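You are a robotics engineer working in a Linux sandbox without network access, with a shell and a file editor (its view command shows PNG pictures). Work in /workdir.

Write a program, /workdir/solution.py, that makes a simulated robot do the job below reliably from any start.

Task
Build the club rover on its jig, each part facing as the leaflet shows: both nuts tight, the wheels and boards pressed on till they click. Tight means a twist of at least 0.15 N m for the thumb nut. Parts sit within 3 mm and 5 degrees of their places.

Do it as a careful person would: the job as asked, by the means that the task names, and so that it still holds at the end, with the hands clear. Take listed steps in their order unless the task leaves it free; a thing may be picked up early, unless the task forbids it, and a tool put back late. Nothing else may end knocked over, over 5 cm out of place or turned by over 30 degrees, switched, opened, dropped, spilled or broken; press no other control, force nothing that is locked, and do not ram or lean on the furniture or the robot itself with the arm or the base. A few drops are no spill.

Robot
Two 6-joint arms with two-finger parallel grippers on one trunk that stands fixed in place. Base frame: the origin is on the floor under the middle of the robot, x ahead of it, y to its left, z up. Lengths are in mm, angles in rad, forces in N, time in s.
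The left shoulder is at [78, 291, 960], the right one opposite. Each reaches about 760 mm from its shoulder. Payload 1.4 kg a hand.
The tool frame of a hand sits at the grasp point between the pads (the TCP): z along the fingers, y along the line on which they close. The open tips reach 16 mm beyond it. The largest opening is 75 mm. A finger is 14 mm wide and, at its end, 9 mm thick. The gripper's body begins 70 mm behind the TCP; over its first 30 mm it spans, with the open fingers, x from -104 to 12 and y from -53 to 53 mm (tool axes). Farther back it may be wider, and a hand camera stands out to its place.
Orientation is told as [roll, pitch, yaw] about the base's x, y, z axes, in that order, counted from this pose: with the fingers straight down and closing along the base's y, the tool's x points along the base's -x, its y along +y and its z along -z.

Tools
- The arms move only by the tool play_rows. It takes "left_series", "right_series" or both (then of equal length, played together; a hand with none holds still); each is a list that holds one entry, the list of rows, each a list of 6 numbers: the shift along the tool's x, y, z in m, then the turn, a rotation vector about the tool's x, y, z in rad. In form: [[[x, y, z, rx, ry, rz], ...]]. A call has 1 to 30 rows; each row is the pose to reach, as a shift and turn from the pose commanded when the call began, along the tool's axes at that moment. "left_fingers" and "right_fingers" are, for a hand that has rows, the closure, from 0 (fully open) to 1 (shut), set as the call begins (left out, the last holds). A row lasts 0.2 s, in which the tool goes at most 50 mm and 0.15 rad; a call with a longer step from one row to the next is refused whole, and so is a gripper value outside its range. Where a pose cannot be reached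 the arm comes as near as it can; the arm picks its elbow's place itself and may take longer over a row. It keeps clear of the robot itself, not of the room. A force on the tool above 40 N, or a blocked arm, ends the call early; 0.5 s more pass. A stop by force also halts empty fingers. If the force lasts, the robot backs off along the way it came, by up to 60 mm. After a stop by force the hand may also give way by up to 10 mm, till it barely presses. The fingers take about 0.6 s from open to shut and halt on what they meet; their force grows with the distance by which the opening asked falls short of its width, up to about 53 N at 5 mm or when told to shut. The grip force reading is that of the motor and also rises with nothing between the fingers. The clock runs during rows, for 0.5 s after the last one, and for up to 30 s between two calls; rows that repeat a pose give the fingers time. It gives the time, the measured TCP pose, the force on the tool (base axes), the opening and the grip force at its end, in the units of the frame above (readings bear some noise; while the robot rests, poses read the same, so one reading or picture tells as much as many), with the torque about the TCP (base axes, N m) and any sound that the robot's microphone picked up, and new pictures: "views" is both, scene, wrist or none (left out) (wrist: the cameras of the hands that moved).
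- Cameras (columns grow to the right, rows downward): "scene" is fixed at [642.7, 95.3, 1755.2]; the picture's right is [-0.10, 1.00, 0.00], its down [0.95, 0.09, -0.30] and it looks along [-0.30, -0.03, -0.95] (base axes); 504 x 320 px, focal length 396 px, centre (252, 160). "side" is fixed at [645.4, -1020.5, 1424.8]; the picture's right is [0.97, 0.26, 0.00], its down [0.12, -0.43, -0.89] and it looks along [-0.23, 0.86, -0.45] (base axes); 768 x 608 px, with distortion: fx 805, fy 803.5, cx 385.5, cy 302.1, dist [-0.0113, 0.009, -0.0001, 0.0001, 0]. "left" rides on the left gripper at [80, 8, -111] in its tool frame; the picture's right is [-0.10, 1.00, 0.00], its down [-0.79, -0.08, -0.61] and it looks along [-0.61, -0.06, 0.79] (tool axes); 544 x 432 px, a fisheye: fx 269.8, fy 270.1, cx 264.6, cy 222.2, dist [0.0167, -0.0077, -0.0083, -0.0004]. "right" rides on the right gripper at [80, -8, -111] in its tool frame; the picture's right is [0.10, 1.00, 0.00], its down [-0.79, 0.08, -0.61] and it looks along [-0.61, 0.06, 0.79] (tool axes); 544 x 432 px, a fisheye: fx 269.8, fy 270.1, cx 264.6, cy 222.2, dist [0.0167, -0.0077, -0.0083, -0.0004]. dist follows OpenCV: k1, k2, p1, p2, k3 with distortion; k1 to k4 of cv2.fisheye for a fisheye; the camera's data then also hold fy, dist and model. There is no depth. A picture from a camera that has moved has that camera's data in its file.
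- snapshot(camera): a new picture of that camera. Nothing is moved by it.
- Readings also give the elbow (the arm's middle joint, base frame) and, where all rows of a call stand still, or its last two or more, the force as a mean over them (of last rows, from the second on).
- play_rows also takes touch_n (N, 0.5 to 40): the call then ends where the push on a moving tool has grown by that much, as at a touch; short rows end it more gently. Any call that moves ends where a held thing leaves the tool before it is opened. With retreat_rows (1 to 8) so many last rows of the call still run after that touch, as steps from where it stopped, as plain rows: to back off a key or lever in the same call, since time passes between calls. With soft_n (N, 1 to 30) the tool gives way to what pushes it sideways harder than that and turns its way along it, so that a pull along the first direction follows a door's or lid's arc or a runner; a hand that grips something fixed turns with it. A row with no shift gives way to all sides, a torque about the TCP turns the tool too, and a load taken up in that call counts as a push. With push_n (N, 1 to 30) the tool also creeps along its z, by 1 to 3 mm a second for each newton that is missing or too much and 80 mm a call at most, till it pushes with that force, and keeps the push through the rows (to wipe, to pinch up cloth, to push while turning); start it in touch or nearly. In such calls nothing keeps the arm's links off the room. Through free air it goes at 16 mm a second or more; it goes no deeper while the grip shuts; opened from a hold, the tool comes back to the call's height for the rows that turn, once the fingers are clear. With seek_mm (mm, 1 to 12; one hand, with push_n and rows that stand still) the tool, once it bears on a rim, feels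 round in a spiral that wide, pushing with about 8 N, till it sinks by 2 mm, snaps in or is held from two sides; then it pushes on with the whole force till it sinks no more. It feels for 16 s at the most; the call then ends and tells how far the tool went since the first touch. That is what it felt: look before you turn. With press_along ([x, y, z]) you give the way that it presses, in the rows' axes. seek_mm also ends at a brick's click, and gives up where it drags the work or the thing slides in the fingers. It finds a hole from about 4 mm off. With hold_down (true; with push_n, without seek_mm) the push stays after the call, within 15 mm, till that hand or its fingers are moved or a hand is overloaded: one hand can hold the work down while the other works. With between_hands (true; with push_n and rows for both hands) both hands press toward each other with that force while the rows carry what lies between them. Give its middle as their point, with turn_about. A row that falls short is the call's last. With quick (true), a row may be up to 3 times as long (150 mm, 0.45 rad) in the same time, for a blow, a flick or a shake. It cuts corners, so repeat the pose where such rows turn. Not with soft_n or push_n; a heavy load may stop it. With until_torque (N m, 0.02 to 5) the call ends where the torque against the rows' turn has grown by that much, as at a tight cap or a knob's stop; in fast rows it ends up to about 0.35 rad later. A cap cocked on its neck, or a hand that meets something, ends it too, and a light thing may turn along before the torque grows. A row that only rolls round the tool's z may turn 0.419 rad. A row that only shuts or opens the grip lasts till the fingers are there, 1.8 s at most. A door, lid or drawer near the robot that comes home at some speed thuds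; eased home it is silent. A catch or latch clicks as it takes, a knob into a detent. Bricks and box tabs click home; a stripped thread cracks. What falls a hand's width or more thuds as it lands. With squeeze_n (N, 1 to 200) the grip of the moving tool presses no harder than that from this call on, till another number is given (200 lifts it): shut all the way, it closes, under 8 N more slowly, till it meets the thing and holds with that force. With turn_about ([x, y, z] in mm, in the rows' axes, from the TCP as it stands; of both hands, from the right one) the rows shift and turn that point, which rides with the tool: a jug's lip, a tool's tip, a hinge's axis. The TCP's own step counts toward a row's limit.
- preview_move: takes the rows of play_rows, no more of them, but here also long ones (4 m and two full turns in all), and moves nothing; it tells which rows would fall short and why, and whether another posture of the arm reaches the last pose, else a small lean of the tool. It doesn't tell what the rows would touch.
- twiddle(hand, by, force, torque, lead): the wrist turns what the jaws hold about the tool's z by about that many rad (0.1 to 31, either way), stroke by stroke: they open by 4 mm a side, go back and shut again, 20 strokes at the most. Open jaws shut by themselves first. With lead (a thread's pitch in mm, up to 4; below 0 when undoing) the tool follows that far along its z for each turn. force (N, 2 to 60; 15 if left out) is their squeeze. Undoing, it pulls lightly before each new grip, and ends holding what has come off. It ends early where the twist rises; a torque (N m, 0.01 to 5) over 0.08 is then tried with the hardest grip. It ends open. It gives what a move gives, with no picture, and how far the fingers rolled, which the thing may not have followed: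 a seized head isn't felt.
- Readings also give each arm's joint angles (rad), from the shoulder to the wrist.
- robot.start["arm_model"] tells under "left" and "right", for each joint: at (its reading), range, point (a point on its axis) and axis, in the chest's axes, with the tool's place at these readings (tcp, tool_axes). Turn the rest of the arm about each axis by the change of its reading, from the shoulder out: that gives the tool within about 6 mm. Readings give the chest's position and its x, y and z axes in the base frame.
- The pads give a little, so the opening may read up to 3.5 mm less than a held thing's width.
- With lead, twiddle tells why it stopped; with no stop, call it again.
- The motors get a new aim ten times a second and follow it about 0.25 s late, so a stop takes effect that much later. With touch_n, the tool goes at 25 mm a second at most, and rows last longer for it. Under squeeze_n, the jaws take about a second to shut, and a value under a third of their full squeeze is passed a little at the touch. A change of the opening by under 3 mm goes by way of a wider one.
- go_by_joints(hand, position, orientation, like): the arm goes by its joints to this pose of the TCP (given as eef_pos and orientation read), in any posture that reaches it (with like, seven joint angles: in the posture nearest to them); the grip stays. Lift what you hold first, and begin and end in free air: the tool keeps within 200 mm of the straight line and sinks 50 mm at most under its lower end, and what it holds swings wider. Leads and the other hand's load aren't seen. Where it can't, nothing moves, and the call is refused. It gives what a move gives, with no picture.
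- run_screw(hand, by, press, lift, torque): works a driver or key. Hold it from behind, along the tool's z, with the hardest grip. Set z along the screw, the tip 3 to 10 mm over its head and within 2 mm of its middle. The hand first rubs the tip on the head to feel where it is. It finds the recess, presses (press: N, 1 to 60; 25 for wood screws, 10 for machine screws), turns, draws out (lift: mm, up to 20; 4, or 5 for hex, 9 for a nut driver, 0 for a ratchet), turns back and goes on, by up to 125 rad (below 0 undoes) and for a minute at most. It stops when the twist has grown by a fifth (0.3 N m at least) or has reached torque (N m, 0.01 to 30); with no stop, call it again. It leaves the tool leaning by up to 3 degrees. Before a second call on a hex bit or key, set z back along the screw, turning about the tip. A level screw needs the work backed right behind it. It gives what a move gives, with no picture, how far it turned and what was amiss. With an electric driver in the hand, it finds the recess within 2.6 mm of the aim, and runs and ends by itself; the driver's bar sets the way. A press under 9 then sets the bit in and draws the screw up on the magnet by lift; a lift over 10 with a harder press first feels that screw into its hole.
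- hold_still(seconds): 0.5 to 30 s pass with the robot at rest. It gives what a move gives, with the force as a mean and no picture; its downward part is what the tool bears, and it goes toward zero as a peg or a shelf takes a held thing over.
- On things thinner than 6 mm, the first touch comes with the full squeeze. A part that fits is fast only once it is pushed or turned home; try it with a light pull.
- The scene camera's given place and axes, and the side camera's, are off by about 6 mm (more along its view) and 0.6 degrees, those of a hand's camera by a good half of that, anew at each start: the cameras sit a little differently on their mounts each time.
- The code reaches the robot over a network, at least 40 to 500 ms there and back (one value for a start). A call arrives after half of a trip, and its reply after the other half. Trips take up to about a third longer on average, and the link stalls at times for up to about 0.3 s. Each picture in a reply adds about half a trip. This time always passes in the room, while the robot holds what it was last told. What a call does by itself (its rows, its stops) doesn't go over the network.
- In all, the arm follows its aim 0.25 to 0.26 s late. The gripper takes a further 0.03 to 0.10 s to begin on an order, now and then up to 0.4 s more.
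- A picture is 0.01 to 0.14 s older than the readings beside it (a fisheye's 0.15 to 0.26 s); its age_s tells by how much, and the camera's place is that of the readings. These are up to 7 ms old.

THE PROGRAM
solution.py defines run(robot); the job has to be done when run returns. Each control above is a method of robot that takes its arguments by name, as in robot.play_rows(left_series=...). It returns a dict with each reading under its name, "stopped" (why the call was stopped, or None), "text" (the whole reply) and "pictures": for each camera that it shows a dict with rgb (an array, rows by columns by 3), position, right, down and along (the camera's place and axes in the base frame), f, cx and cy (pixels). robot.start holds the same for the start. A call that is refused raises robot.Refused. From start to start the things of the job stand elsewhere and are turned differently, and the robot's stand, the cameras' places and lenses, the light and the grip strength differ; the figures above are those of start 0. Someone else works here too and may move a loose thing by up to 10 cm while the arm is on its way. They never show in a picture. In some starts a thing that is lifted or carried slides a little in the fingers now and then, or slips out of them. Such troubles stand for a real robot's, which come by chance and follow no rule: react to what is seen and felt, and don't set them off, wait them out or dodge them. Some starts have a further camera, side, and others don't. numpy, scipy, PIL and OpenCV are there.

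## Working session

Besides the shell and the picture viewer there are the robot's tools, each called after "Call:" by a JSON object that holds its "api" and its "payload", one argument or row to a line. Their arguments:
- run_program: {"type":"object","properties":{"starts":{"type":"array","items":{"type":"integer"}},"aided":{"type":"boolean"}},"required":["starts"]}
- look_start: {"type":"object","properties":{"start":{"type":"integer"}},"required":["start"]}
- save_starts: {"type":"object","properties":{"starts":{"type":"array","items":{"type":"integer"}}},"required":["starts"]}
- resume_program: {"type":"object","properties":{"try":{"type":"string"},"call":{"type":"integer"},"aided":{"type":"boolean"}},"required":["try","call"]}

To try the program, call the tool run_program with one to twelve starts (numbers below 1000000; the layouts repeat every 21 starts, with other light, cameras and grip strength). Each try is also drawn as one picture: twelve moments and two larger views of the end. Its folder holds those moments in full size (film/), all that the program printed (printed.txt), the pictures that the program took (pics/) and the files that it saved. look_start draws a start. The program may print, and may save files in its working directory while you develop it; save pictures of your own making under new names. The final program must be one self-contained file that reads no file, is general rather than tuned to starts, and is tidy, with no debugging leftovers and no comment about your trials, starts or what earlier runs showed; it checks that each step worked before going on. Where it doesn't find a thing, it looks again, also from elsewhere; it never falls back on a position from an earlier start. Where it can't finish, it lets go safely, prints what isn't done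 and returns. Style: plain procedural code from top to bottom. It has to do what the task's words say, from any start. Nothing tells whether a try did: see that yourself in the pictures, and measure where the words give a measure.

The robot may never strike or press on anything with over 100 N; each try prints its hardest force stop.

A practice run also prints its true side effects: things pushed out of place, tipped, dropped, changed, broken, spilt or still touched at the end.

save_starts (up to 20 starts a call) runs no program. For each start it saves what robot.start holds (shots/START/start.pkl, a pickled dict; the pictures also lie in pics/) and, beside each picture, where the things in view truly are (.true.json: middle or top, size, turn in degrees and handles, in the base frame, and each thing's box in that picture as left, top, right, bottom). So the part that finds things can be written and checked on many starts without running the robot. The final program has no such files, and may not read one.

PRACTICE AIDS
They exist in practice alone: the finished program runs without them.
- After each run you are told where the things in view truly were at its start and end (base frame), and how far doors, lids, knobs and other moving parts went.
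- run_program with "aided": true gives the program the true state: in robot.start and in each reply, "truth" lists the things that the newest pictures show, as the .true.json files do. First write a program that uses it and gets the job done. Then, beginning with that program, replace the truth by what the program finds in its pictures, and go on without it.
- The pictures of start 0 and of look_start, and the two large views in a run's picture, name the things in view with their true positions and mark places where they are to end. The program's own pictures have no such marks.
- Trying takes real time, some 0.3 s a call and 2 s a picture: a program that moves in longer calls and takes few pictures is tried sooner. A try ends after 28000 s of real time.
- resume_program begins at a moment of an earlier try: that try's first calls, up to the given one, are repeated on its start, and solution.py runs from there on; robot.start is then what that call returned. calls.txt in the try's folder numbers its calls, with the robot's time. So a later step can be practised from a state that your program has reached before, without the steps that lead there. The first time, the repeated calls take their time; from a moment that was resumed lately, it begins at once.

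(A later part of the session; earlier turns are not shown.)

```bash
cd /workdir; sed -n 420,880p solution.py
```

```text
def wheel_solids():
    return [rod("black", 0, (0, 0), (-8, 52), (-6, 56), (6, 56), (8, 52), sides=32),
            rod("orange", 0, (0, 0), (0, 41.7), (8.02, 41.7), sides=24), rod("hub", 0, (0, 0), (-8.02, 41.4), (0, 41.4), sides=24)]


def controller_solids():
    solids = [box("green", 43.9, 52, (-1.6, 0)), box("steel", 12.7, (10, 25.5), (0, 9)),
              box("black", 12.9, about(-6.1, 12.9), (0, 1.5)), box("red", about(12, 4.6), about(-18.2, 4.6), (0, 2.8))]
    for side in SIDES:
        x = side * CONTROLLER_SOCKET[0]
        solids += [box("black", about(x, 6.8), 42.5, (-8.6, -1.6)), box("gold", about(x, 0.8), 39, (-14.7, -8.6))]
    return solids


def line_sensor_solids():
    return [box("maroon", 75.8, 28.7, (-1.6, 0)), box("black", 75.6, (-14, -2.9), (-24.6, -1.6)),
            box("black", 24.2, about(10.7, 6.5), (-8.6, -1.6)), box("gold", 19, about(10.7, 0.8), (-14.7, -8.6))
            ] + [box("trimmer", about(14 * place, 4.7), about(-7.6, 4.7), (0, 2.9)) for place in range(-2, 3)]


def sonar_solids():
    solids = [box("teal", 45.1, 1.6, 21), box("black", 13.6, (-8, 3.5), (-14.6, -10.5)), box("gold", 8.8, 0.8, (-20.8, -14.6)),
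              box("black", 26, (0.8, 1.1), 7)]
    for side in SIDES:
        solids += [rod("steel", 1, (side * 13.1, 0), (-12.5, 14.6), (-11.6, 15.8), (-0.8, 15.8)),
                   rod("mesh", 1, (side * 13.1, 0), (-12.52, 12.2), (-12, 12.2))]
    return solids


# The room that a finger takes, in steps: z from and to, back edge, thickness.
FINGER_STEPS = ((5.5, 16, -7, 9), (-13, 5.5, -31, 10), (-30, -13, -52, 17), (-44, -30, -62, 22))


def body_blocks(gap):
    """The room that the fingers' bases, the gripper's body, the wrist and the camera take: x, half width and z of each block."""
    return (((-97, 8), gap / 2 + 24, (-70, -44)), ((-104, 12), max(54, gap / 2 + 24), (-100, -70)), ((-95, 5), 50, (-200, -100)),
            ((66, 90), 17, (-136, -104)), ((92, 104), 17, (-136, -121)), ((12, 66), 12, (-130, -112)))


def pad_points(gap, outside=True):
    """Points on the bulk of both fingers, or on their inner faces alone, in the tool's frame."""
    points = []
    for start, end, back, thick in FINGER_STEPS:
        for z in np.arange(end, start, -6.2 if end > 0 else -9):
            for x in np.linspace(back, 7, int((7 - back) / (4.6 - min(z, 0) / 8)) + 1):
                points += [(x, side * (gap / 2 + y * thick), z) for side in SIDES for y in ((0, 0.5, 1) if outside else (0,))]
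    return np.array(points)


def body_points(gap):
    """Points on the gripper's body, its camera and the wrist, in the tool's frame."""
    points = []
    for x, y, z in body_blocks(gap):
        counts = [int((b - a) / 22) + 2 for a, b in (x, (-y, y), z)]
        grid = np.stack(np.meshgrid(*[np.linspace(0, 1, count) for count in counts]), -1).reshape(-1, 3)
        grid = grid[((grid == 0) | (grid == 1)).any(1)]
        points.append(grid * (x[1] - x[0], 2 * y, z[1] - z[0]) + (x[0], -y, z[0]))
    return np.concatenate(points)


def distance_to_gripper(points, gap):
    """Lower bound of each point's distance from a gripper whose fingers open a little from this gap."""
    blocks = [(x, (0, y), z) for x, y, z in body_blocks(gap + 8)]
    blocks += [((back, 7), (gap / 2, gap / 2 + thick + 4), (start, end)) for start, end, back, thick in FINGER_STEPS]
    x, y, z = points[..., 0], np.abs(points[..., 1]), points[..., 2]
    return np.min([np.max([np.abs(at - np.mean(span)) - np.ptp(span) / 2 for at, span in zip((x, y, z), block)], 0) for block in blocks], 0)


def grasps_of(shape, pinches):
    """Tool poses in a part's frame, their widths and costs. A pinch is an axis, a width, a cost and spots to hold."""
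    poses, widths, costs = [], [], []
    for axis, width, cost, spots in pinches:
        skin = np.r_[pad_points(width + 4.2, False), pad_points(width + 11, False)]
        for rank, spot in enumerate(spots):
            for way in SIDES:
                start = pose_of(np.roll(np.diag([1.0, way, way]), axis - 1, 0), spot)
                for depth in (4, 8, 12):
                    tools = start @ turn(1, np.radians(np.arange(0, 360, 5))) @ shift(0, 0, -depth)
                    tools = tools[distance_to(shape, carry(tools, skin)).min(1) > 1.8]
                    tools = tools[distance_to(shape, carry(tools, body_points(width)[::3])).min(1) > 6]
                    poses += list(tools)
                    widths += [width] * len(tools)
                    costs += [cost + 0.5 * rank / len(spots) + (depth / 12) ** 2 * 0.5] * len(tools)
    return Record(poses=np.array(poses), widths=np.array(widths), costs=np.array(costs))


def resting_poses(shape, turns):
    """The ways in which a part can lie on a level floor through the origin, each with the angle that tips it over."""
    volumes = np.array([ConvexHull(solid.corners).volume for solid in shape.solids])
    weight_at = volumes @ shape.middles / volumes.sum()
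    rests = []
    for plane in np.unique(ConvexHull(shape.corners).equations.round(5), axis=0):
        axes = Rotation.align_vectors([(0, 0, -1)], [plane[:3]])[0].as_matrix()
        height = -(plane[:3] @ weight_at + plane[3])
        pose = pose_of(axes, (0, 0, height)) @ shift(-weight_at)
        corners = carry(pose, shape.corners)
        margin = -ConvexHull(corners[corners[:, 2] < 0.1, :2], qhull_options="QJ").equations[:, 2].max()
        rests.append(Record(pose=pose, tipping=np.degrees(np.arctan2(margin, height))))
    kept = []
    for rest in sorted(rests, key=lambda rest: -rest.tipping):
        if rest.tipping > 1 and all(((other.pose @ turns)[:, 2, :3] @ rest.pose[2, :3]).max() < 0.985 for other in kept):
            kept.append(rest)
    return kept


def new_kind(name, solids, telling, pinches, turns=(EYE,), round_about=None):
    """`turns` leave the part as it is; a round part may turn freely about one axis."""
    shape = model(solids, 1.5)
    if round_about is not None:
        turns = turn(round_about, np.radians(np.arange(0, 360, 15)))
    return Record(name=name, shape=shape, turns=np.array(turns), round_about=round_about, pinches=pinches, grasps=None,
                  telling=telling.split(), looks=None,
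                  rests=resting_poses(shape, np.array(turns)),
                  middle=(shape.corners.min(0) + shape.corners.max(0)) / 2, radius=np.ptp(shape.corners, axis=0).max() / 2)


SHAFT_Y = 20.3
HALF_TURNS = [turn(axis, np.pi) for axis in range(3)]
BATTERY = new_kind("battery holder", battery_solids(), "cell copper",
                   [(0, 32, 0, [(0, y, z) for y in (0, -12, -20, -26) for z in (1, 3)]), (1, 57.5, 0, [(0, 0, 1)])], (EYE, HALF_TURNS[2]))
MOTOR = new_kind("motor", motor_solids(), "yellow",
                 [(0, 18.8, 0, [(0, y, z) for y in (0, -13, -20, -25, -29) for z in (1.5, -2)]), (2, 22.2, 0, [(0, 4, 0)])])
CLAMP = new_kind("clamp", clamp_solids(), "red",
                 [(1, 22, cost, [(x, 0, z) for x in (0, 12, -12, 44, -44)]) for z, cost in ((0, 0), (2, 1), (4, 2))]
                 + [(2, 8, 1.5, [(x, 3, 0) for x in (0, 44, -44)])], [EYE] + HALF_TURNS)
NUT = new_kind("thumb nut", nut_solids(), "brass", [(1, 22.7, 0, [(0, 0, 3), (0, 0, 5)]), (0, 22.7, 2.5, [(0, 0, 0.5)])], round_about=2)
WHEEL = new_kind("wheel", wheel_solids(), "black orange", [(1, 56, 0, [(0, 0, 0), (3, 0, 0)]), (0, 16, 2.5, [(0, 0, 24)])], round_about=0)
CONTROLLER = new_kind("controller", controller_solids(), "green",
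                      [(0, 43.9, 0, [(0, y, -1) for y in (0, -8, 8, -17, 17)]), (1, 52, 0, [(x, 0, -1) for x in (0, 8, -8, 15, -15)])])
LINE_SENSOR = new_kind("line sensor", line_sensor_solids(), "maroon",
                       [(1, 28.7, 0, [(x, 0, -2) for x in (0, 14, -14, 28, -28)]),
                        (2, 27.5, 0.5, [(x, -8.5, -10.85) for x in (7, -7, 21, -21, 34, -34)])])
SONAR = new_kind("sonar", sonar_solids(), "teal",
                 [(0, 45.1, 0, [(0, -1, 2), (0, -1, 6)]), (1, 13.4, 0, [(x, -5.8, z) for x in (15, -15) for z in (2, 5)]),
                  (2, 21, 0, [(x, -1, 0) for x in (17, -17, 20, -20)]), (2, 15.8, 0.3, [(x, y, 0) for x in (14, -14) for y in (-9, -11)])])


def new_parts():
    """The parts in the leaflet's order, each with its place, the way that it goes in and how far."""
    def part(kind, home, stroke, drop, sink=2.6, forces=(2,), way=(0, 0, -1), side=0, plug=(0, 0, 0), foot=None):
        return Record(kind=kind, name={-1: "left ", 0: "", 1: "right "}[side] + kind.name, home=home, stroke=stroke, drop=drop,
                      sink=sink, forces=forces, way=np.array(way, float), side=side, plug=np.array(plug, float), foot=foot,
                      clicks=len(forces) > 1, pose=None, spot=None, missed_at=None, views=[], plain=False,
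                      done=False, fast=False, fetched=False, turns=0, presses=0, tries=0)
    axle, board = DECK + 11.2, SOCKET_TOP + 8.6
    parts = [part(BATTERY, shift(*BATTERY_BAY, DECK + 10), 5.5, 2, foot=(16, 29, 10))]
    parts += [part(MOTOR, shift(side * MOTOR_BAY[0], MOTOR_BAY[1], axle) @ turn(1, np.pi * (side < 0)), 5.5, 2, side=side,
                   foot=(9.4, 32.3, 11.2)) for side in SIDES]
    parts += [part(CLAMP, shift(0, STUD[1], DECK + 26.4), 18, 7)]
    parts += [part(NUT, shift(side * STUD[0], STUD[1], DECK + 37.4), 10, 4, side=side) for side in SIDES]
    parts += [part(WHEEL, shift(side * 70.0, MOTOR_BAY[1] + SHAFT_Y, axle) @ turn(2, np.pi * (side < 0)), 7, 0, 4, (2, 3.5, 5, 7),
                   (-side, 0, 0), side)
              for side in SIDES]
    parts += [part(CONTROLLER, shift(0, CONTROLLER_SOCKET[1], board), 6, 2, forces=(2, 4, 7, 10), plug=(0, 0, -14)),
              part(LINE_SENSOR, shift(0, LINE_SOCKET[1] - 10.7, board), 6, 2, forces=(2, 4, 7, 10), plug=(0, 10.7, -14)),
              part(SONAR, shift(*SONAR_SOCKET, SOCKET_TOP + 14.6), 6, 0, -1.5, (4, 7.5, 10.5, 13), plug=(0, 0, -20.8))]
    return parts


# ---------------------------------------------------------------- fitting a model's edges to pictures

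def outline(view, shape, pose, others):
    """The visible edge points with different paints on their sides: indices, pixels, normals and those paints."""
    local = inverse(view.pose) @ pose
    points = carry(local, shape.points)
    pixels, depth = project(view, points), norm(points)
    along = project(view, points + 0.2 * shape.along @ local[:3, :3].T) - pixels
    index = np.flatnonzero(in_picture(view, pixels) & (points[:, 2] > 10) & (norm(along) * depth > 0.05 * view.focal[0]))
    pixels, normals = pixels[index], unit(along[index, ::-1] * (-1, 1))
    met = cast([(shape, pose)] + others, view.pose, rays(view, np.r_[pixels - 0.4 * normals, pixels + 0.4 * normals]))
    reach, paint, thing, piece = [values.reshape(2, -1) for values in met]
    seen = ((thing == 0) & (piece == shape.owner[index])).any(0) & (paint[0] != paint[1])
    seen &= reach.min(0) > depth[index] * (1 - 3 / view.focal[0])
    return index[seen], pixels[seen], normals[seen], paint[:, seen]


def edge_candidates(view, shape, pose, others, reach):
    """For each outline point, the three best edges of the picture within `reach` pixels across it."""
    index, pixels, normals, paint = outline(view, shape, pose, others + view.near)
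    if not len(index):
        return index, pixels, normals, np.zeros((0, 3)), np.zeros((0, 3))
    steps = np.arange(-reach - 2, reach + 2.01, 0.5)
    across, along = pixels[:, None] + steps[:, None] * normals[:, None], normals[:, None, ::-1] * (1, -1)
    colour = sum(sample(view.image, across + side * along) for side in (-1, 0, 1)) / 3
    slope, tones = norm(colour[:, 2:] - colour[:, :-2])[:, 2:-2], tone(colour)
    first, second = paint[:, :, None]
    change = tones[:, 6:] - tones[:, :-6]
    agrees = np.where((first < 0) | (second < 0), 0.7, (unit(change) * unit(TONES[second] - TONES[first])).sum(-1))
    power = np.clip(agrees, 0, 1) * np.minimum(norm(change) / 1.5, 1)
    power *= np.sqrt(likeness(tones[:, :-6], first) * likeness(tones[:, 6:], second))
    before, here, after = slope[:, :-2], slope[:, 1:-1], slope[:, 2:]
    power = power[:, 1:-1] * ((here > before) & (here >= after) & (here > 2.5))
    offset = steps[4:-4] + 0.25 * (before - after) / np.minimum(before + after - 2 * here, -1e-6)
    best = np.argsort(-power, 1)[:, :3]
    return index, pixels, normals, np.take_along_axis(offset, best, 1), np.take_along_axis(power, best, 1)


def pull_of_edges(at, offsets, power, sigma):
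    """How far each outline point should move, and how sure that is."""
    weight = power * np.exp(-0.5 * np.minimum(((offsets - at[:, None]) / sigma) ** 2, 50))
    total = weight.sum(1)
    return (weight * (offsets - at[:, None])).sum(1) / (total + 1e-9), total / (total + 0.15)


def fit_edges(shape, pose, views, others, spread, reaches, pivot=EYE, prior=None):
    """Refines a pose. `spread` is the doubt about the prior, as a step of the frame `pivot` of the model.

    Gives the pose, the share of the outline that was found, its number of points and the pose's information.
    """
    prior = pose if prior is None else prior
    belief = np.linalg.inv(spread if np.ndim(spread) == 2 else np.diag(np.square(spread, dtype=float)))
    sizes = np.array([0.1, 0.1, 0.1, 0.001, 0.001, 0.001])
    nudges = np.array([EYE] + [pivot @ from_step(step) @ inverse(pivot) for step in np.diag(sizes)])
    for reach in reaches:
        found = [edge_candidates(view, shape, pose, others, reach) for view in views]
        for sigma in np.geomspace(max(0.6 * reach, 0.8), max(0.12 * reach, 0.6), 6):
            information, pull = belief.copy(), -belief @ to_step(inverse(prior @ pivot) @ pose @ pivot)
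            sure = count = 0
            for view, (index, pixels, normals, offsets, power) in zip(views, found):
                moved = project(view, carry(inverse(view.pose) @ pose @ nudges, shape.points[index]))
                at = ((moved - pixels) * normals).sum(-1)
                slopes = (at[1:] - at[0]) / sizes[:, None]
                wanted, weight = pull_of_edges(at[0], offsets, power, sigma)
                sure, count = sure + weight.sum(), count + len(weight)
                weighted = slopes * weight / (1.5 * sigma) ** 2
                information += weighted @ slopes.T
                pull += weighted @ wanted
            pose = pose @ pivot @ from_step(np.linalg.solve(information, pull)) @ inverse(pivot)
    return Record(pose=from_step(to_step(pose)), score=sure / max(count, 1), count=count, information=information)


# ---------------------------------------------------------------- where the hands truly are
#
# The readings miss the true pose by degrees. For each arm a Kalman filter learns the errors from the poses at which
# its camera sees the bench: stand (6), joint zeros (6), sag (3), camera mount (6) and a local remainder (6).

STAND, ZEROS, SAG, MOUNT, LOCAL = slice(0, 6), slice(6, 12), slice(12, 15), slice(15, 21), slice(21, 27)
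LOCAL_DOUBT = np.array([0.8] * 3 + [0.0025] * 3)
FIRST_DOUBT = np.r_[12, 12, 4, 0.01, 0.015, 0.02, [0.035] * 6, [0.015] * 3, [2.5] * 3, [0.006] * 3, LOCAL_DOUBT]
SURPRISE_DOUBT = np.r_[np.zeros(LOCAL.start), [3] * 3, [0.015] * 3]
SIGHT_DOUBT = np.array([0.15] * 3 + [0.0006] * 3)


def stand_pose(job, arm, errors):
    foot = shift(ARM_FOOT[arm.hand])
    return inverse(job.jig) @ foot @ from_step(errors[STAND]) @ inverse(foot)


def joint_errors(q, errors):
    upper, fore = np.sin(q[..., 1]), np.sin(q[..., 1] + q[..., 2] - 0.24)
    hand = np.sin(q[..., 1:4].sum(-1))
    sag = np.zeros(q.shape)
    sag[..., 1:4] = np.stack([0.6 * upper + 0.4 * fore, fore + 0.5 * hand, hand], -1) * errors[SAG]
    return errors[ZEROS] + sag


def true_tool(job, arm, q, errors=None):
    """Where the tool is when the joints read q."""
    errors = arm.errors if errors is None else errors
    return stand_pose(job, arm, errors) @ tool_pose(arm.hand, q + joint_errors(q, errors)) @ from_step(errors[LOCAL])


def solve(job, arm, tools):
    """The joint readings at which the tool truly is at these poses, and the room left to the limits."""
    wanted = inverse(stand_pose(job, arm, arm.errors)) @ tools @ inverse(from_step(arm.errors[LOCAL]))
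    true_q, room = joint_angles(arm.hand, wanted)
    q = true_q - joint_errors(true_q - joint_errors(true_q, arm.errors), arm.errors)
    return q, np.minimum(room, joint_angles(arm.hand, tool_pose(arm.hand, q))[1] - (q[..., 2] < 0.3))


def mount_pose(arm, errors=None):
    return arm.mount @ from_step((arm.errors if errors is None else errors)[MOUNT])


def expected_camera(job, arm):
    """The camera's pose by the filter, and how each error would move it."""
    def camera(errors):
        return true_tool(job, arm, arm.q, errors) @ mount_pose(arm, errors)
    sizes = FIRST_DOUBT / 100
    pose = camera(arm.errors)
    return pose, (to_step(inverse(pose) @ np.array([camera(arm.errors + step) for step in np.diag(sizes)])) / sizes[:, None]).T


def learn(arm, slopes, surprise, noise):
    gain = arm.doubt @ slopes.T @ np.linalg.inv(slopes @ arm.doubt @ slopes.T + noise)
    arm.errors = arm.errors + gain @ surprise
    arm.doubt = arm.doubt - gain @ slopes @ arm.doubt


def forget_locally(arm):
    """The local remainder fades as the arm moves on."""
    keep = np.ones(len(FIRST_DOUBT))
    keep[LOCAL] = 0.9 * np.exp(-norm(arm.q - arm.q_seen) / 0.4)
    arm.errors, arm.q_seen = arm.errors * keep, arm.q
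    arm.doubt = arm.doubt * np.outer(keep, keep) + np.diag((1.00002 - keep ** 2) * FIRST_DOUBT ** 2)


def painted_points(view, scene, pitch):
    """Points of the first model of a scene as a grid of pixels sees them, with their paints and pixels."""
    pixels = pixel_grid(view, pitch)
    ways = rays(view, pixels)
    depth, paint, thing, _ = cast(scene + view.near, view.pose, ways)
    seen = thing == 0
    return carry(view.pose, ways[seen] * depth[seen, None]), paint[seen], pixels[seen]


def colour_match(view, points, paint, poses):
    """How well painted points match the picture at each pose of a stack."""
    pixels = project(view, carry(inverse(view.pose) @ poses, points))
    return np.where(in_picture(view, pixels), likeness(tone(sample(view.image, pixels)), paint), 0.4).mean(-1)


def balance_colours(view, scene):
    """Evens out the camera's exposure and cast by the green mat, or by whatever else is known."""
    _, paint, pixels = painted_points(view, scene, 9)
    seen = view.rgb[pixels[:, 1], pixels[:, 0]] + 1.0
    ratio = COLOURS[paint] / seen
    on_mat = (paint == PAINT_INDEX["mat"]) & (seen[:, 1] > 1.1 * seen[:, 0]) & (seen[:, 1] > seen[:, 2])
    if on_mat.sum() > 30:
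        set_gain(view, np.median(ratio[on_mat], 0))
    elif len(ratio) > 30:
        set_gain(view, view.gain * np.median(ratio[:, 1]) / view.gain[1])


def find_jig(picture):
    """The jig's pose in the base frame from the fixed camera overhead, and how well it matches."""
    view = new_view(picture, camera_pose(picture))
    set_gain(view, 125 / view.rgb.mean((0, 1)) ** 0.5 / view.rgb.mean() ** 0.5)
    floor = np.mgrid[-420:421:28, -200:201:20].reshape(2, -1).T
    floor = np.r_[floor, np.mgrid[-50:51:12, -80:81:14].reshape(2, -1).T, np.mgrid[225:300:14, -70:91:20].reshape(2, -1).T]
    ways = np.c_[floor, np.full(len(floor), -5000)]
    depth, paint, _, _ = cast([(SETTING, EYE)], shift(0, 0, MAT + 5000), unit(ways))
    points = unit(ways) * depth[:, None] + (0, 0, MAT + 5000)
    best, spans = np.array([480.0, 30, -np.pi / 2]), np.array([160, 260, 1.3])
    for counts in ((9, 14, 19), (7, 7, 7), (7, 7, 7)):
        tried = best + np.stack(np.meshgrid(*[np.linspace(-1, 1, n) for n in counts]), -1).reshape(-1, 3) * spans
        poses = turn(2, tried[:, 2])
        poses[:, :2, 3] = tried[:, :2]
        chosen = colour_match(view, points, paint, poses).argmax()
        best, spans, jig = tried[chosen], 2.4 * spans / np.array(counts), poses[chosen]
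        balance_colours(view, [(SETTING, jig)])
    found = fit_edges(SETTING, jig, [view], [], (15, 15, 0.01, 1e-5, 1e-5, 0.05), (6, 3, 2))
    return found.pose, found.score


def aim_roughly(view, setting, doubt):
    """Turns a view's camera to where the bench's colours match best."""
    for span in (3 * doubt, 0.8 * doubt):
        points, paint, _ = painted_points(view, [(setting, EYE)], 14)
        if len(points) < 30:
            return
        turns = np.tile(EYE, (7 ** 3, 1, 1))
        turns[:, :3, :3] = Rotation.from_rotvec(np.mgrid[-1:1:7j, -1:1:7j, -1:1:7j].reshape(3, -1).T * span).as_matrix()
        match = colour_match(view, points, paint, view.pose @ inverse(turns) @ inverse(view.pose))
        place_view(view, view.pose @ turns[match.argmax()])
        balance_colours(view, [(setting, EYE)])


def place_view(view, pose):
    """Moves a view's camera, and with it the gripper in front of it."""
    view.near = [(shape, pose @ inverse(view.pose) @ at) for shape, at in view.near]
    view.pose = pose


def known_parts(job, but=None):
    return [(part.kind.shape, part.pose) for part in job.parts if part.pose is not None and part is not but]


def sight_bench(job, view, expected, doubt):
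    """Fits the bench to a picture whose camera is expected at a pose. `step` leads from there to where it truly is."""
    place_view(view, expected)
    angle = np.sqrt(np.diag(doubt)[3:].max() + np.diag(doubt)[:3].max() / 250 ** 2)
    if angle > 0.015:
        aim_roughly(view, job.setting, min(angle, 0.05))
    reaches = (10, 5, 2) if angle > 0.008 else (5, 2)
    found = fit_edges(job.setting, EYE, [view], known_parts(job), 4 * doubt, reaches, expected, view.pose @ inverse(expected))
    found.step = to_step(inverse(expected) @ inverse(found.pose) @ view.pose)
    found.news = found.information - np.linalg.inv(4 * doubt) + np.diag([1e-4] * 3 + [1.0] * 3)
    return found


def hand_view(job, arm, picture):
    """Places a hand camera's picture by the bench in it, and lets the arm's filter learn from that."""
    forget_locally(arm)
    expected, slopes = expected_camera(job, arm)
    view = new_view(picture, expected)
    view.hand, view.near = arm.hand, [(gripper(arm.gap), expected @ inverse(mount_pose(arm)))]
    set_gain(view, arm.gain)
    balance_colours(view, [(job.setting, EYE)] + known_parts(job))
    found = sight_bench(job, view, expected, slopes @ arm.doubt @ slopes.T)
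    if found.score < 0.32:
        wider = arm.doubt + np.diag(SURPRISE_DOUBT ** 2)
        anew = sight_bench(job, view, expected, slopes @ wider @ slopes.T)
        if anew.score > max(0.34, 1.3 * found.score) and anew.score * anew.count > 30:
            found, arm.doubt = anew, wider
    view.sure = found.score > 0.25 and found.score * found.count > 30
    if view.sure:
        learn(arm, slopes, np.linalg.solve(found.news, found.information @ found.step), 12 * np.linalg.inv(found.news) + np.diag(SIGHT_DOUBT ** 2))
        arm.gain = view.gain
    place_view(view, true_tool(job, arm, arm.q) @ mount_pose(arm))
    return view


def calibrate_mount(arm, views):
    """Learns how the camera sits on the gripper from the open fingers in its pictures."""
    palm = model([box("grey", (-104, 7), 130, (-111, -38.4))])
    seen = [Record(**{**vars(view), "pose": mount_pose(arm), "near": [(palm, EYE)]}) for view in views]
    found = fit_edges(model(finger_solids(arm.gap), 1.5), EYE, seen, [], np.diag(FIRST_DOUBT[MOUNT] ** 2), (12, 6, 3, 2), seen[0].pose)
    if found.score > 0.3:
        step = to_step(inverse(seen[0].pose) @ inverse(found.pose) @ seen[0].pose)
        noise = np.linalg.inv(found.information) * len(views) + np.diag(SIGHT_DOUBT ** 2)
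        learn(arm, np.eye(len(FIRST_DOUBT))[MOUNT], step, noise)
    return found.score > 0.3


def new_arm(reply, hand):
    read = read_pose(reply, hand)
    q = joint_angles(hand, read)[0]
    return Record(hand=hand, aim=read, lost=True, q=q, q_seen=q, gap=reply[hand + "_finger_gap"], held=None, grip=None, width=0, fit=0,
                  lead=np.zeros(6), errors=np.zeros(len(FIRST_DOUBT)), doubt=np.diag(FIRST_DOUBT ** 2), gain=np.ones(3),
                  mount=inverse(read) @ camera_pose(reply["pictures"][hand]))


# ---------------------------------------------------------------- keeping clear

STANDOFF = 35.0
MAP_CORNER, MAP_SIZE = np.array([-700, -620]), (1400, 1100)
PLATE_FRONT = 178.0
ROBOT_PLATE = model([box("grey", (-200, PLATE_FRONT), 930, (794, 858))] + [
    rod("grey", 2, ARM_FOOT[hand][:2], (858, 130), (1010, 130), sides=8) for hand in HANDS], 50)
STUD_ROOM = model([rod("steel", 2, (side * STUD[0], STUD[1]), (DECK, 13), (STUD_TOP + 1, 13), sides=8) for side in SIDES], 50)
LEAFLET = model([box("paper", 432, (7 * n - 3, 200), (TABLE, TABLE + 12 * n + 12)) for n in range(23)], 50)
WRIST_MOTOR = rod("grey", 0, (0, 74), (-100, 64), (-70, 64), (-40, 64), sides=8)
CLUTTER = model([box("black", (400, 640), (75, 500), (TABLE, 800)), box("black", (-520, -385), (85, 300), (TABLE, 753))], 50)


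def heights_of(job, things, without):
    """Heights of these things and of the parts, a cell a millimetre."""
    things = things + [(part.kind.shape, part.pose) for part in job.parts if part.pose is not None and not any(part is p for p in without)]
    tops = [carry(pose, solid.corners) for shape, pose in things for solid in shape.solids]
    heights = np.full(MAP_SIZE[::-1], TABLE, np.float32)
    for corners in sorted(tops, key=lambda corners: corners[:, 2].max()):
        outline_ = cv2.convexHull(np.round(corners[:, :2] - MAP_CORNER).astype(np.int32))
        cv2.fillConvexPoly(heights, outline_, float(max(TABLE, corners[:, 2].max())))
    return heights


def floor_map(job, without):
    """Heights of what a part may lie on."""
    return heights_of(job, [(job.setting, EYE)], without)


def height_map(job, without=()):
    """Heights of all that a hand must stay above: exactly, with a small margin and with a wider one."""
    things = [(job.setting, EYE), (STUD_ROOM, job.chassis), (CLUTTER, EYE), (ROBOT_PLATE, inverse(job.jig))]
    heights = heights_of(job, things + [(LEAFLET, pose) for pose in job.leaflet], without)
    return [cv2.dilate(heights, np.ones((size, size))) for size in (1, 7, 25)]
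```

```bash
cd /workdir; sed -n 880,1330p solution.py
```

```text
def clearance(heights, poses, points):
    """Least height above the map of points that ride on each pose."""
    places = carry(poses.astype(np.float32), points.astype(np.float32))
    cells = np.clip((places[..., :2] - MAP_CORNER + 0.5).astype(np.int32), 0, np.array(MAP_SIZE) - 1)
    return (places[..., 2] - heights[cells[..., 1], cells[..., 0]]).min(-1)


def wrist_room(job, arm, q, heights):
    """Least height above the map of the wrist's motor, which stands out behind the hand."""
    wrists = stand_pose(job, arm, arm.errors) @ link_poses(arm.hand, q + joint_errors(q, arm.errors))[2]
    return clearance(heights, wrists, WRIST_MOTOR.corners)


def opening_for(width):
    return min(75.0, width + 14)


def reach_cost(job, arm, tools, maps):
    q, room = solve(job, arm, tools)
    room[room > 0] *= wrist_room(job, arm, q[room > 0], maps[1]) > 10
    return np.where(room > 0.045, 0.06 / np.maximum(room, 0.01), np.inf)


def grasp_table(job, arm, grasps, poses, maps, slack, lift):
    """The cost of each grasp on a part at each of these poses (infinite: it can't be had), and the tool's poses.

    The fingers need `slack` of room on each side, and the hand must also reach the pose shifted by `lift`.
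    """
    tools = poses[:, None] @ grasps.poses
    cost = np.where(tools[..., 2, 2] < -0.45, grasps.costs + 1 + tools[..., 2, 2], np.inf)
    for change in (lambda t: t, lambda t: shift(lift) @ t, lambda t: t @ shift(0, 0, -STANDOFF)):
        left = np.isfinite(cost)
        cost[left] += reach_cost(job, arm, change(tools[left]), maps) / 3
    for width in np.unique(grasps.widths):
        for points, tight, wide, need in hand_hull(width, slack):
            left = np.isfinite(cost) & (grasps.widths == width)
            if left.any():
                cost[left] += np.where(clearance(maps[tight], tools[left], points) > need, 0, np.inf)
                left &= np.isfinite(cost)
                cost[left] += np.clip(1 - clearance(maps[wide], tools[left], points) / (4 * need), 0, 1) * 0.7
    return cost, tools


@lru_cache(None)
def hand_hull(width, slack):
    """Points on the gripper's body and on its fingers, each with the maps to check them on and the room they need."""
    gap = min(75, width + 2 * slack)
    return (body_points(gap), 1, 2, 3), (np.r_[pad_points(gap), pad_points(width, False)[:30]], 0, 1, 1)


def grasp_costs(job, arm, grasps, poses, maps, slack=5, lift=(0, 0, 25)):
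    """For each grasp its least cost on a part at any of these poses, and the part's pose that gives it."""
    cost = grasp_table(job, arm, grasps, poses, maps, slack, lift)[0]
    return cost.min(0), poses[cost.argmin(0)]


# ---------------------------------------------------------------- moving

ARM_BALLS = 11
CLICKS = {"snap": 1, "click": 1, "pop": -1}
STRETCHED, STRAIGHTEST = 0.62, 0.47
STIFFNESS = np.array([80, 80, 80, 10, 10, 10]) * 1000.0
REST = {"left": np.array([0.9, -0.15, 1.45, 1.25, 0, 0]), "right": np.array([-0.9, -0.15, 1.45, 1.25, 0, 0])}


def take_readings(job, reply):
    for line in reply["text"].splitlines():
        if line.startswith("heard"):
            sounds = [CLICKS[word] for word in line.replace(",", " ").split() if word in CLICKS]
            job.heard, job.clicks = job.heard + sounds, job.clicks + sum(sounds)
    for arm in job.arms.values():
        arm.q = joint_angles(arm.hand, read_pose(reply, arm.hand))[0]
        arm.gap = reply[arm.hand + "_finger_gap"]
        if arm.held is not None:
            arm.held.pose = actual(job, arm) @ arm.grip


def actual(job, arm):
    return true_tool(job, arm, arm.q)


def aimed(arm):
    return joint_angles(arm.hand, arm.aim)[0]


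def commanded(job, arm):
    return true_tool(job, arm, aimed(arm))


def bent(q):
    """Joint angles with the elbow no straighter than the arm follows well, and the hand pointing as before."""
    return q + np.maximum(STRAIGHTEST - q[..., 2:3], 0) * (0, -0.49, 1, -0.51, 0, 0)


def play(job, arm, path, gap=None, **options):
    """Plays rows of joint angles, and opens or shuts the fingers to `gap` as they begin. Gives the last reply."""
    aims = tool_pose(arm.hand, bent(np.array(path)))
    if gap is not None:
        options[arm.hand + "_fingers"] = float(np.clip(1 - gap / 75, 0, 1))
    for first in range(0, len(aims), 30):
        batch = aims[first:first + 30]
        rows = to_step(inverse(arm.aim) @ batch) * (0.001, 0.001, 0.001, 1, 1, 1)
        try:
            reply = job.robot.play_rows(**{arm.hand + "_series": [rows.tolist()]}, **options)
        except job.robot.Refused as refusal:
            raise Trouble(f"a move of the {arm.hand} arm was refused: {refusal}") from refusal
        take_readings(job, reply)
        arm.aim = batch[-1]
        short = [f"{key}: {value}" for key, value in reply.items() if "out of reach" in key]
        if reply["stopped"] or short:
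            arm.aim, arm.lost = read_pose(reply, arm.hand), True
        if short or (reply["stopped"] and "until_torque" not in options):
            raise Trouble(f"the {arm.hand} arm was stopped: {reply['stopped'] or short[0]}")
    return reply


def regain_aim(job, arm):
    """After a stop the commanded pose is known only roughly: command the present pose anew."""
    if arm.lost:
        aim = tool_pose(arm.hand, np.clip(arm.q, JOINT_LOW + 0.02, JOINT_HIGH - 0.02))
        angles = Rotation.from_matrix(aim[:3, :3] @ FINGERS_DOWN).as_euler("xyz")
        try:
            take_readings(job, job.robot.go_by_joints(hand=arm.hand, position=aim[:3, 3].tolist(), orientation=angles.tolist()))
            arm.aim, arm.lost = aim, False
        except job.robot.Refused:
            pass


def timed(hand, path, pace):
    """Rows along a finely spaced path of joint angles: `pace` mm a row at most, easing in and out."""
    tools = tool_pose(hand, path)
    far, angle = apart(tools[:-1], tools[1:])
    run = np.r_[0, np.cumsum(np.max([far / pace, angle / min(8, pace / 3), np.abs(np.diff(path[:, 2])) / 0.12], 0) + 1e-9)]
    count = int(run[-1] + 1.6) + (run[-1] > 1.5)
    steps = np.minimum(np.minimum(0.5 * np.arange(1, count + 1), 0.35 * np.arange(count, 0, -1)), 1)
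    at = np.cumsum(steps) / steps.sum() * run[-1]
    return np.stack([np.interp(at, run, angles) for angles in path.T], 1)


def between(start, end, count):
    """Poses on the straight way from one to another, both included."""
    step = to_step(inverse(start) @ end)
    poses = np.tile(EYE, (count, 1, 1))
    shares = np.linspace(0, 1, count)[:, None]
    poses[:, :3, :3], poses[:, :3, 3] = Rotation.from_rotvec(shares * step[3:]).as_matrix(), shares * step[:3]
    return start @ poses


def follow(job, arm, tools, pace=20.0, hold=0, gap=None, **options):
    """Commands the tool along true poses."""
    rows = timed(arm.hand, np.r_[[aimed(arm)], joints_for(job, arm, np.array(tools)[1:])], pace)
    return play(job, arm, np.r_[rows, [rows[-1]] * hold] if hold else rows, gap, **options)


def glide(job, arm, goal, pace=20.0, hold=0, gap=None, **options):
    return follow(job, arm, between(commanded(job, arm), goal, 12), pace, hold, gap, **options)


def stay(job, arm, rows, gap=None, **options):
    return play(job, arm, [aimed(arm)] * rows, gap, **options)


def joints_for(job, arm, tools):
    q, room = solve(job, arm, tools)
    if np.min(room) < 0.002:
        raise Trouble(f"a pose is out of the {arm.hand} arm's reach")
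    return bent(q)


def learn_lead(job, arm, q, rate):
    """Learns by how much the command must lead the soft joints. The lead stays small, in case the hand is resting on something."""
    lead = arm.lead + rate * (q - arm.q)
    arm.lead = lead * 16 / max(apart(true_tool(job, arm, q), true_tool(job, arm, q + lead))[0], 16)


def creep(job, arm, goal, rows=4, gap=None):
    """Goes slowly to a pose nearby in free air."""
    q = joints_for(job, arm, goal)
    rows = max(rows, int(abs(q - aimed(arm))[2] / 0.025))
    play(job, arm, np.linspace(aimed(arm), q + arm.lead, rows + 1)[1:], gap)
    learn_lead(job, arm, q, 0.45)


def hover(job, arm, goal, within, tries, spot=EYE):
    """Creeps until a spot on the tool is truly within so many mm of its goal, along each axis.

    With the elbow nearly straight, the joints' friction alone can read as a force and stop the arm. It then goes on.
    """
    for _ in range(tries):
        try:
            creep(job, arm, goal, int(3 + apart(actual(job, arm), goal)[0] / 8))
        except Trouble:
            if not arm.lost or arm.q[2] > STRETCHED:
                raise
            regain_aim(job, arm)
        if (np.abs((goal @ spot - actual(job, arm) @ spot)[:3, 3]) <= within).all():
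            return True
    return False


def arm_spheres(job, arm, q, as_read=False):
    """Middles (one set for each row of q) and radii of spheres that cover an arm, truly or as its readings have it."""
    errors = arm.errors * (not as_read)
    upper, fore, wrist, flange, tool = link_poses(arm.hand, q + joint_errors(q, errors))
    hand = [(x, y, -75, 36) for x in (-80, -45, -10) for y in (-40, 0, 40)] + [(80, 0, -120, 28), (42, 0, -120, 22), (-44, 0, -125, 52)]
    hand += [(x, side * (arm.gap / 2 + 4), z, r) for side in SIDES for x, z, r in ((0, 9, 8), (-4, -3, 11), (-11, -18, 17), (-26, -36, 28))]
    hand += [(*carry(arm.grip, arm.held.kind.middle), arm.held.kind.radius)] if arm.held is not None else []
    groups = ((upper, [(0, 0, z, 48) for z in (70, 140, 200, 264)]), (fore, [(x, 0, 58, 46) for x in (50, 115, 180, 245)]),
              (wrist, [(0, 0, 74, 48), (-68, 0, 70, 44), (-45, 0, 30, 36)]), (tool, hand))
    middles = np.concatenate([carry(stand_pose(job, arm, errors) @ link, np.array(balls)[:, :3]) for link, balls in groups], -2)
    return middles, np.concatenate([np.array(balls)[:, 3] for _, balls in groups])


def arms_apart(job, arm, q, other_q, balls=None):
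    """Least distance from an arm at each row of q to the other arm, or to that one's first few spheres.

    The robot guards itself by its readings, so these must stay apart as well as the true arms.
    """
    gaps = []
    for as_read in (False, True):
        mine, radii = arm_spheres(job, arm, np.atleast_2d(q), as_read)
        theirs, their_radii = arm_spheres(job, job.arms[OTHER[arm.hand]], np.atleast_2d(other_q), as_read)
        gaps.append((norm(mine[:, :, None] - theirs[:, None, :balls]) - radii[:, None] - their_radii[:balls]).min((1, 2)))
    return np.min(gaps, 0)


def hand_points(arm):
    points = [pad_points(arm.gap)[::4], body_points(arm.gap)]
    return np.concatenate(points + ([carry(arm.grip, arm.held.kind.shape.corners)] if arm.held is not None else []))


def route(job, arm, goal_q):
    """A clear path of joint angles to the goal, or None. Where no plain way is clear, it first leads out of each end's narrows."""
    other, ends_q = job.arms[OTHER[arm.hand]], np.array([aimed(arm), goal_q])
    maps, points, ends = height_map(job, [arm.held, other.held]), hand_points(arm), true_tool(job, arm, ends_q)
    near, low = arms_apart(job, arm, ends_q, other.q), np.minimum(clearance(maps[0], ends, points), 0)
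    wrist_low = wrist_room(job, arm, ends_q, maps[1])

    def is_clear(path):
        tools = true_tool(job, arm, path)
        away = np.array([far + 2 * angle for far, angle in (apart(end, tools) for end in ends)])
        clear = np.where(away.min(0) > 45, clearance(maps[2], tools, points) > 12,
                         clearance(maps[0], tools, points) > np.minimum(away.min(0) / 4, 3) + low[away.argmin(0)] - 1)
        clear &= wrist_room(job, arm, path, maps[1]) > np.minimum((away / 5 + wrist_low[:, None] - 13).min(0), 20)
        return clear & (arms_apart(job, arm, path, other.q) > np.minimum((away / 5 + near[:, None] - 4).min(0), 35))
    random, exits = np.random.default_rng(0), [[q] for q in ends_q]
    for _ in range(5):
        outer = np.array([steps[-1] for steps in exits])
        for rise in (0, 25, 50, 90, 140, None):
            raised, room = solve(job, arm, shift(0, 0, rise or 0) @ true_tool(job, arm, outer))
            raised = np.where(room[:, None] > 0.03, raised, outer - np.eye(6)[1] * (140 if rise is None else rise) / 400)
            tucked = [np.r_[q[0], REST[arm.hand][1:]] for q in raised] if rise is None else []
            stops = exits[0] + [raised[0]] + tucked + [raised[1]] + exits[1][::-1]
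            path = np.concatenate([np.linspace(a, b, int(np.abs(a - b).max() / 0.025) + 2) for a, b in zip(stops, stops[1:])])
            if is_clear(path).all():
                return path
        for steps in exits:
            tried = np.clip(steps[-1] + random.normal(0, 0.11, (80, 6)), JOINT_LOW + (0.05, 0.05, 0.35, 0.05, 0.05, 0.05), JOINT_HIGH - 0.05)
            room = np.minimum(clearance(maps[2], true_tool(job, arm, tried), points), arms_apart(job, arm, tried, other.q))
            room = np.minimum(room, 70) - 30 * norm(tried - steps[-1])
            steps += next(([q] for q in tried[np.argsort(-room)[:25]] if is_clear(np.linspace(steps[-1], q, 12)).all()), [])
    return None


def way_to(job, arm, goal_q):
    """A clear path to these joint angles, or None. The other arm makes way if it must."""
    regain_aim(job, arm)
    other = job.arms[OTHER[arm.hand]]
    path = route(job, arm, goal_q) if arms_apart(job, arm, goal_q, other.q)[0] > 45 or other.held is not None else None
    if path is None and other.held is None and goal_q is not REST[arm.hand] and park(job, other):
        path = route(job, arm, goal_q)
    return path


def travel(job, arm, goal_q, gap=None):
    path = way_to(job, arm, goal_q)
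    if path is None:
        raise Trouble(f"the {arm.hand} arm finds no clear way")
    rows = timed(arm.hand, path, 44)
    play(job, arm, np.r_[rows, rows[-1:]], gap)
    arm.lead = 0.6 * (goal_q - arm.q)


def park(job, arm):
    """Takes an arm out of the way. Tells whether it had to move."""
    away = norm(arm.q - REST[arm.hand]) > 0.1
    if away:
        travel(job, arm, REST[arm.hand])
    return away


def travel_to(job, arm, goal, gap=None):
    travel(job, arm, joints_for(job, arm, goal), gap)


def look(job, arm):
    """A picture from a hand, once the soft arm has come to rest."""
    for _ in range(4):
        time.sleep(0.6)
        picture, before = job.robot.snapshot(camera=arm.hand)["pictures"][arm.hand], actual(job, arm)
        arm.q = joint_angles(arm.hand, camera_pose(picture) @ inverse(arm.mount))[0]
        if apart(before, actual(job, arm))[0] < 4.5:
            break
    if arm.held is not None:
        arm.held.pose = actual(job, arm) @ arm.grip
    view = hand_view(job, arm, picture)
    if arm.held is not None:
        arm.held.pose = actual(job, arm) @ arm.grip
    return view


def look_from(job, arm, q):
    """The picture from these joint angles, or None if the arm can't get there."""
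    try:
        travel(job, arm, q)
    except Trouble:
        return None
    return hands_seen_from(job, look(job, arm))


def viewpoints(job, arm, target, distances):
    """Joint angles at which the hand's camera sees a point from clear air, with the lines of sight."""
    choices = np.arange(0, 360, 15), (-20, -5, 10, 25, 40, 55), distances, (0.1, 0.35, 0.58), (-0.3, 0, 0.3)
    headings, tilts, fars, rises, asides = [values.ravel() for values in np.meshgrid(*choices)]
    tools = turn(2, np.radians(headings)) @ turn(1, -np.radians(tilts)) @ pose_of(FINGERS_DOWN, (0, 0, 0))
    cameras = tools @ mount_pose(arm)
    sights = (cameras @ turn(1, asides) @ turn(0, rises))[:, :3, 2]
    tools[:, :3, 3] = target - sights * fars[:, None] - cameras[:, :3, 3]
    q, room = solve(job, arm, tools)
    on_stand = carry(job.jig @ tools, np.array([(0, 0, 0), (80, 0, -111), (-90, 0, -80)]))[..., 0].min(1) < 205
    good = (room > 0.08) & ~on_stand & (sights[:, 2] < -0.3)
    heights = np.maximum(height_map(job, [arm.held])[2], MAT + 45)
    good[good] = np.minimum(clearance(heights, tools[good], hand_points(arm)), wrist_room(job, arm, q[good], heights)) > 20
    return q[good], sights[good], fars[good]


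def force_offset(job, arm, q, point, force):
    """How far the joints' command must lead for the soft joints to press with a force at a point."""
    tool = true_tool(job, arm, q)
    moved = true_tool(job, arm, q + 1e-4 * np.eye(6)) @ inverse(tool)
    return (carry(moved, point[None])[:, 0] - point) @ force / 1e-4 / STIFFNESS


def start_job(robot):
    job = Record(robot=robot, parts=new_parts(), heard=[], clicks=0, chassis=EYE, setting=SETTING,
                 leaflet=[shift(side * 80, 172, 0) for side in SIDES], arms={hand: new_arm(robot.start, hand) for hand in HANDS})
    job.jig, _ = find_jig(robot.start["pictures"]["scene"])
    return job


# ---------------------------------------------------------------- finding the parts

def surroundings(job, part):
    return [(job.setting, EYE)] + known_parts(job, part)


def hands_seen_from(job, view):
    """The view, with the robot's own stand and other gripper among the things that may hide something."""
    other = job.arms[OTHER[view.hand]]
    view.near = view.near[:1] + [(gripper(other.gap), actual(job, other)), (ROBOT_PLATE, inverse(job.jig))]
    return view


def refit(job, part, pose, views, doubt=(3, 3, 3, 0.08, 0.08, 0.08), reaches=(8, 4, 2)):
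    return fit_edges(part.kind.shape, pose, views, surroundings(job, part), doubt, reaches, shift(part.kind.middle))


def refit_widely(job, part, pose, views, far, angle):
    """Fits a part whose pose may be off by about so many mm and rad."""
    random, middle = np.random.default_rng(0), shift(part.kind.middle)
    doubt = np.array([far] * 3 + [angle] * 3)
    best = refit(job, part, pose, views, doubt * 0.7)
    for step in random.normal(0, 0.7, (14 if best.score < 0.5 else 0, 6)) * doubt:
        found = fit_edges(part.kind.shape, pose @ middle @ from_step(step) @ inverse(middle), views, surroundings(job, part),
                          doubt * 0.7, (8, 4, 2), middle, pose)
        best = found if found.score > 1.03 * best.score else best
    return best


def laid_flat(job, part, pose):
    """The resting pose next to this one if the floor under the part is level, else None."""
    kind = part.kind
    corners = carry(pose, kind.shape.corners)
    floors = corners[:, 2] - clearance(floor_map(job, [part]), pose, kind.shape.corners[:, None])
    low = corners[:, 2] < corners[:, 2].min() + 3
    for rest in kind.rests:
        ups = (rest.pose @ kind.turns)[:, 2, :3]
        up = pose[:3, :3] @ ups[(ups @ pose[2, :3]).argmax()]
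        if up[2] > np.cos(np.radians(9)):
            middle = carry(pose, kind.middle)
            flat = shift(middle) @ from_step(np.r_[0, 0, 0, np.cross(up, (0, 0, 1))]) @ shift(-middle) @ pose
            drop = carry(flat, kind.shape.corners)[:, 2].min() - floors[low].max()
            if abs(drop) < 3 and (floors[low] > floors[low].max() - 0.5).mean() > 0.3:
                return shift(0, 0, -drop) @ flat
    return None


def refit_lying(job, part, pose, views, reaches=(6, 3, 2)):
    """Fits a loose part, flat on the floor if it seems to lie so."""
    found = refit(job, part, pose, views, (2, 2, 1, 0.04, 0.04, 0.04), reaches)
    flat = laid_flat(job, part, found.pose)
    if flat is not None:
        pivot = inverse(flat) @ shift(carry(flat, part.kind.middle))
        lying = fit_edges(part.kind.shape, flat, views, surroundings(job, part), (2, 2, 0.2, 0.001, 0.001, 0.04), (3, 2), pivot)
        if lying.score > 0.88 * found.score:
            return lying
    return found


def refit_held(job, arm, views):
    """Fits the held part, which can hardly move but along the pads. Where it doesn't fit, it may have slid there."""
    def fit(slide):
        grip = from_step(slide) @ arm.grip
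        return fit_edges(arm.held.kind.shape, actual(job, arm) @ grip, views, surroundings(job, arm.held),
                         (1.5, 0.6, 1.5, 0.015, 0.06, 0.015), (8, 4, 2), inverse(grip))
    found = fit(np.zeros(6))
    if found.score < 0.4:
        slid = max((fit(np.array([x, 0, z, 0, angle, 0])) for x in (-4, 0, 4) for z in (-1, 4) for angle in (-0.22, 0, 0.22)),
                   key=lambda found: found.score)
        if slid.score > 1.2 * found.score:
            return slid
    return found


def refit_chassis(job, views):
    """The chassis has some play in the jig; the parts that are built in go with it."""
    found = fit_edges(CHASSIS, job.chassis, views, [(BENCH, EYE)] + known_parts(job), (0.7, 0.7, 0.1, 0.001, 0.001, 0.007), (4, 2), shift(0, 0, DECK))
    if found.score > 0.25:
        for part in job.parts:
            if part.done:
                part.pose = found.pose @ inverse(job.chassis) @ part.pose
        job.chassis = found.pose
        job.setting = model(BENCH.solids + [moved(solid, found.pose) for solid in CHASSIS.solids], 3)
    return found.score


# ---------------------------------------------------------------- searching the bench

SIGHTS = unit(np.array([np.cos(np.arange(200) * 2.39996), np.sin(np.arange(200) * 2.39996), np.tan(np.arcsin(np.linspace(-0.995, 0.995, 200)))]).T)
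TONE_CORNER, TONE_STEP, TONE_CELLS, STRAY_SHARE = np.array([-6, -6, 9.2]), 0.2, (72, 56, 29), 1e-5
GLOSS = {"green": 1, "maroon": 1, "teal": 1, "blue": 1, "cell": 0.6, "copper": 0.5, "red": 0.3, "yellow": 0.3, "orange": 0.2, "black": 0.15}
UNKNOWN = model([box("paper", 470, (192, 560), (TABLE, TABLE + 0.1)), box("paper", (-700, -395), (70, 560), (TABLE, TABLE + 0.1)),
                 box("paper", (405, 700), (75, 560), (MAT, MAT + 0.1))], 50)


def view_of(job, target, earlier=()):
    """A close picture of a point, if possible from another side than the earlier ones. None if no hand can get one."""
    options = []
    for arm in job.arms.values():
        q, sights, fars = viewpoints(job, arm, target, (170, 200, 240, 290, 350, 430))
```

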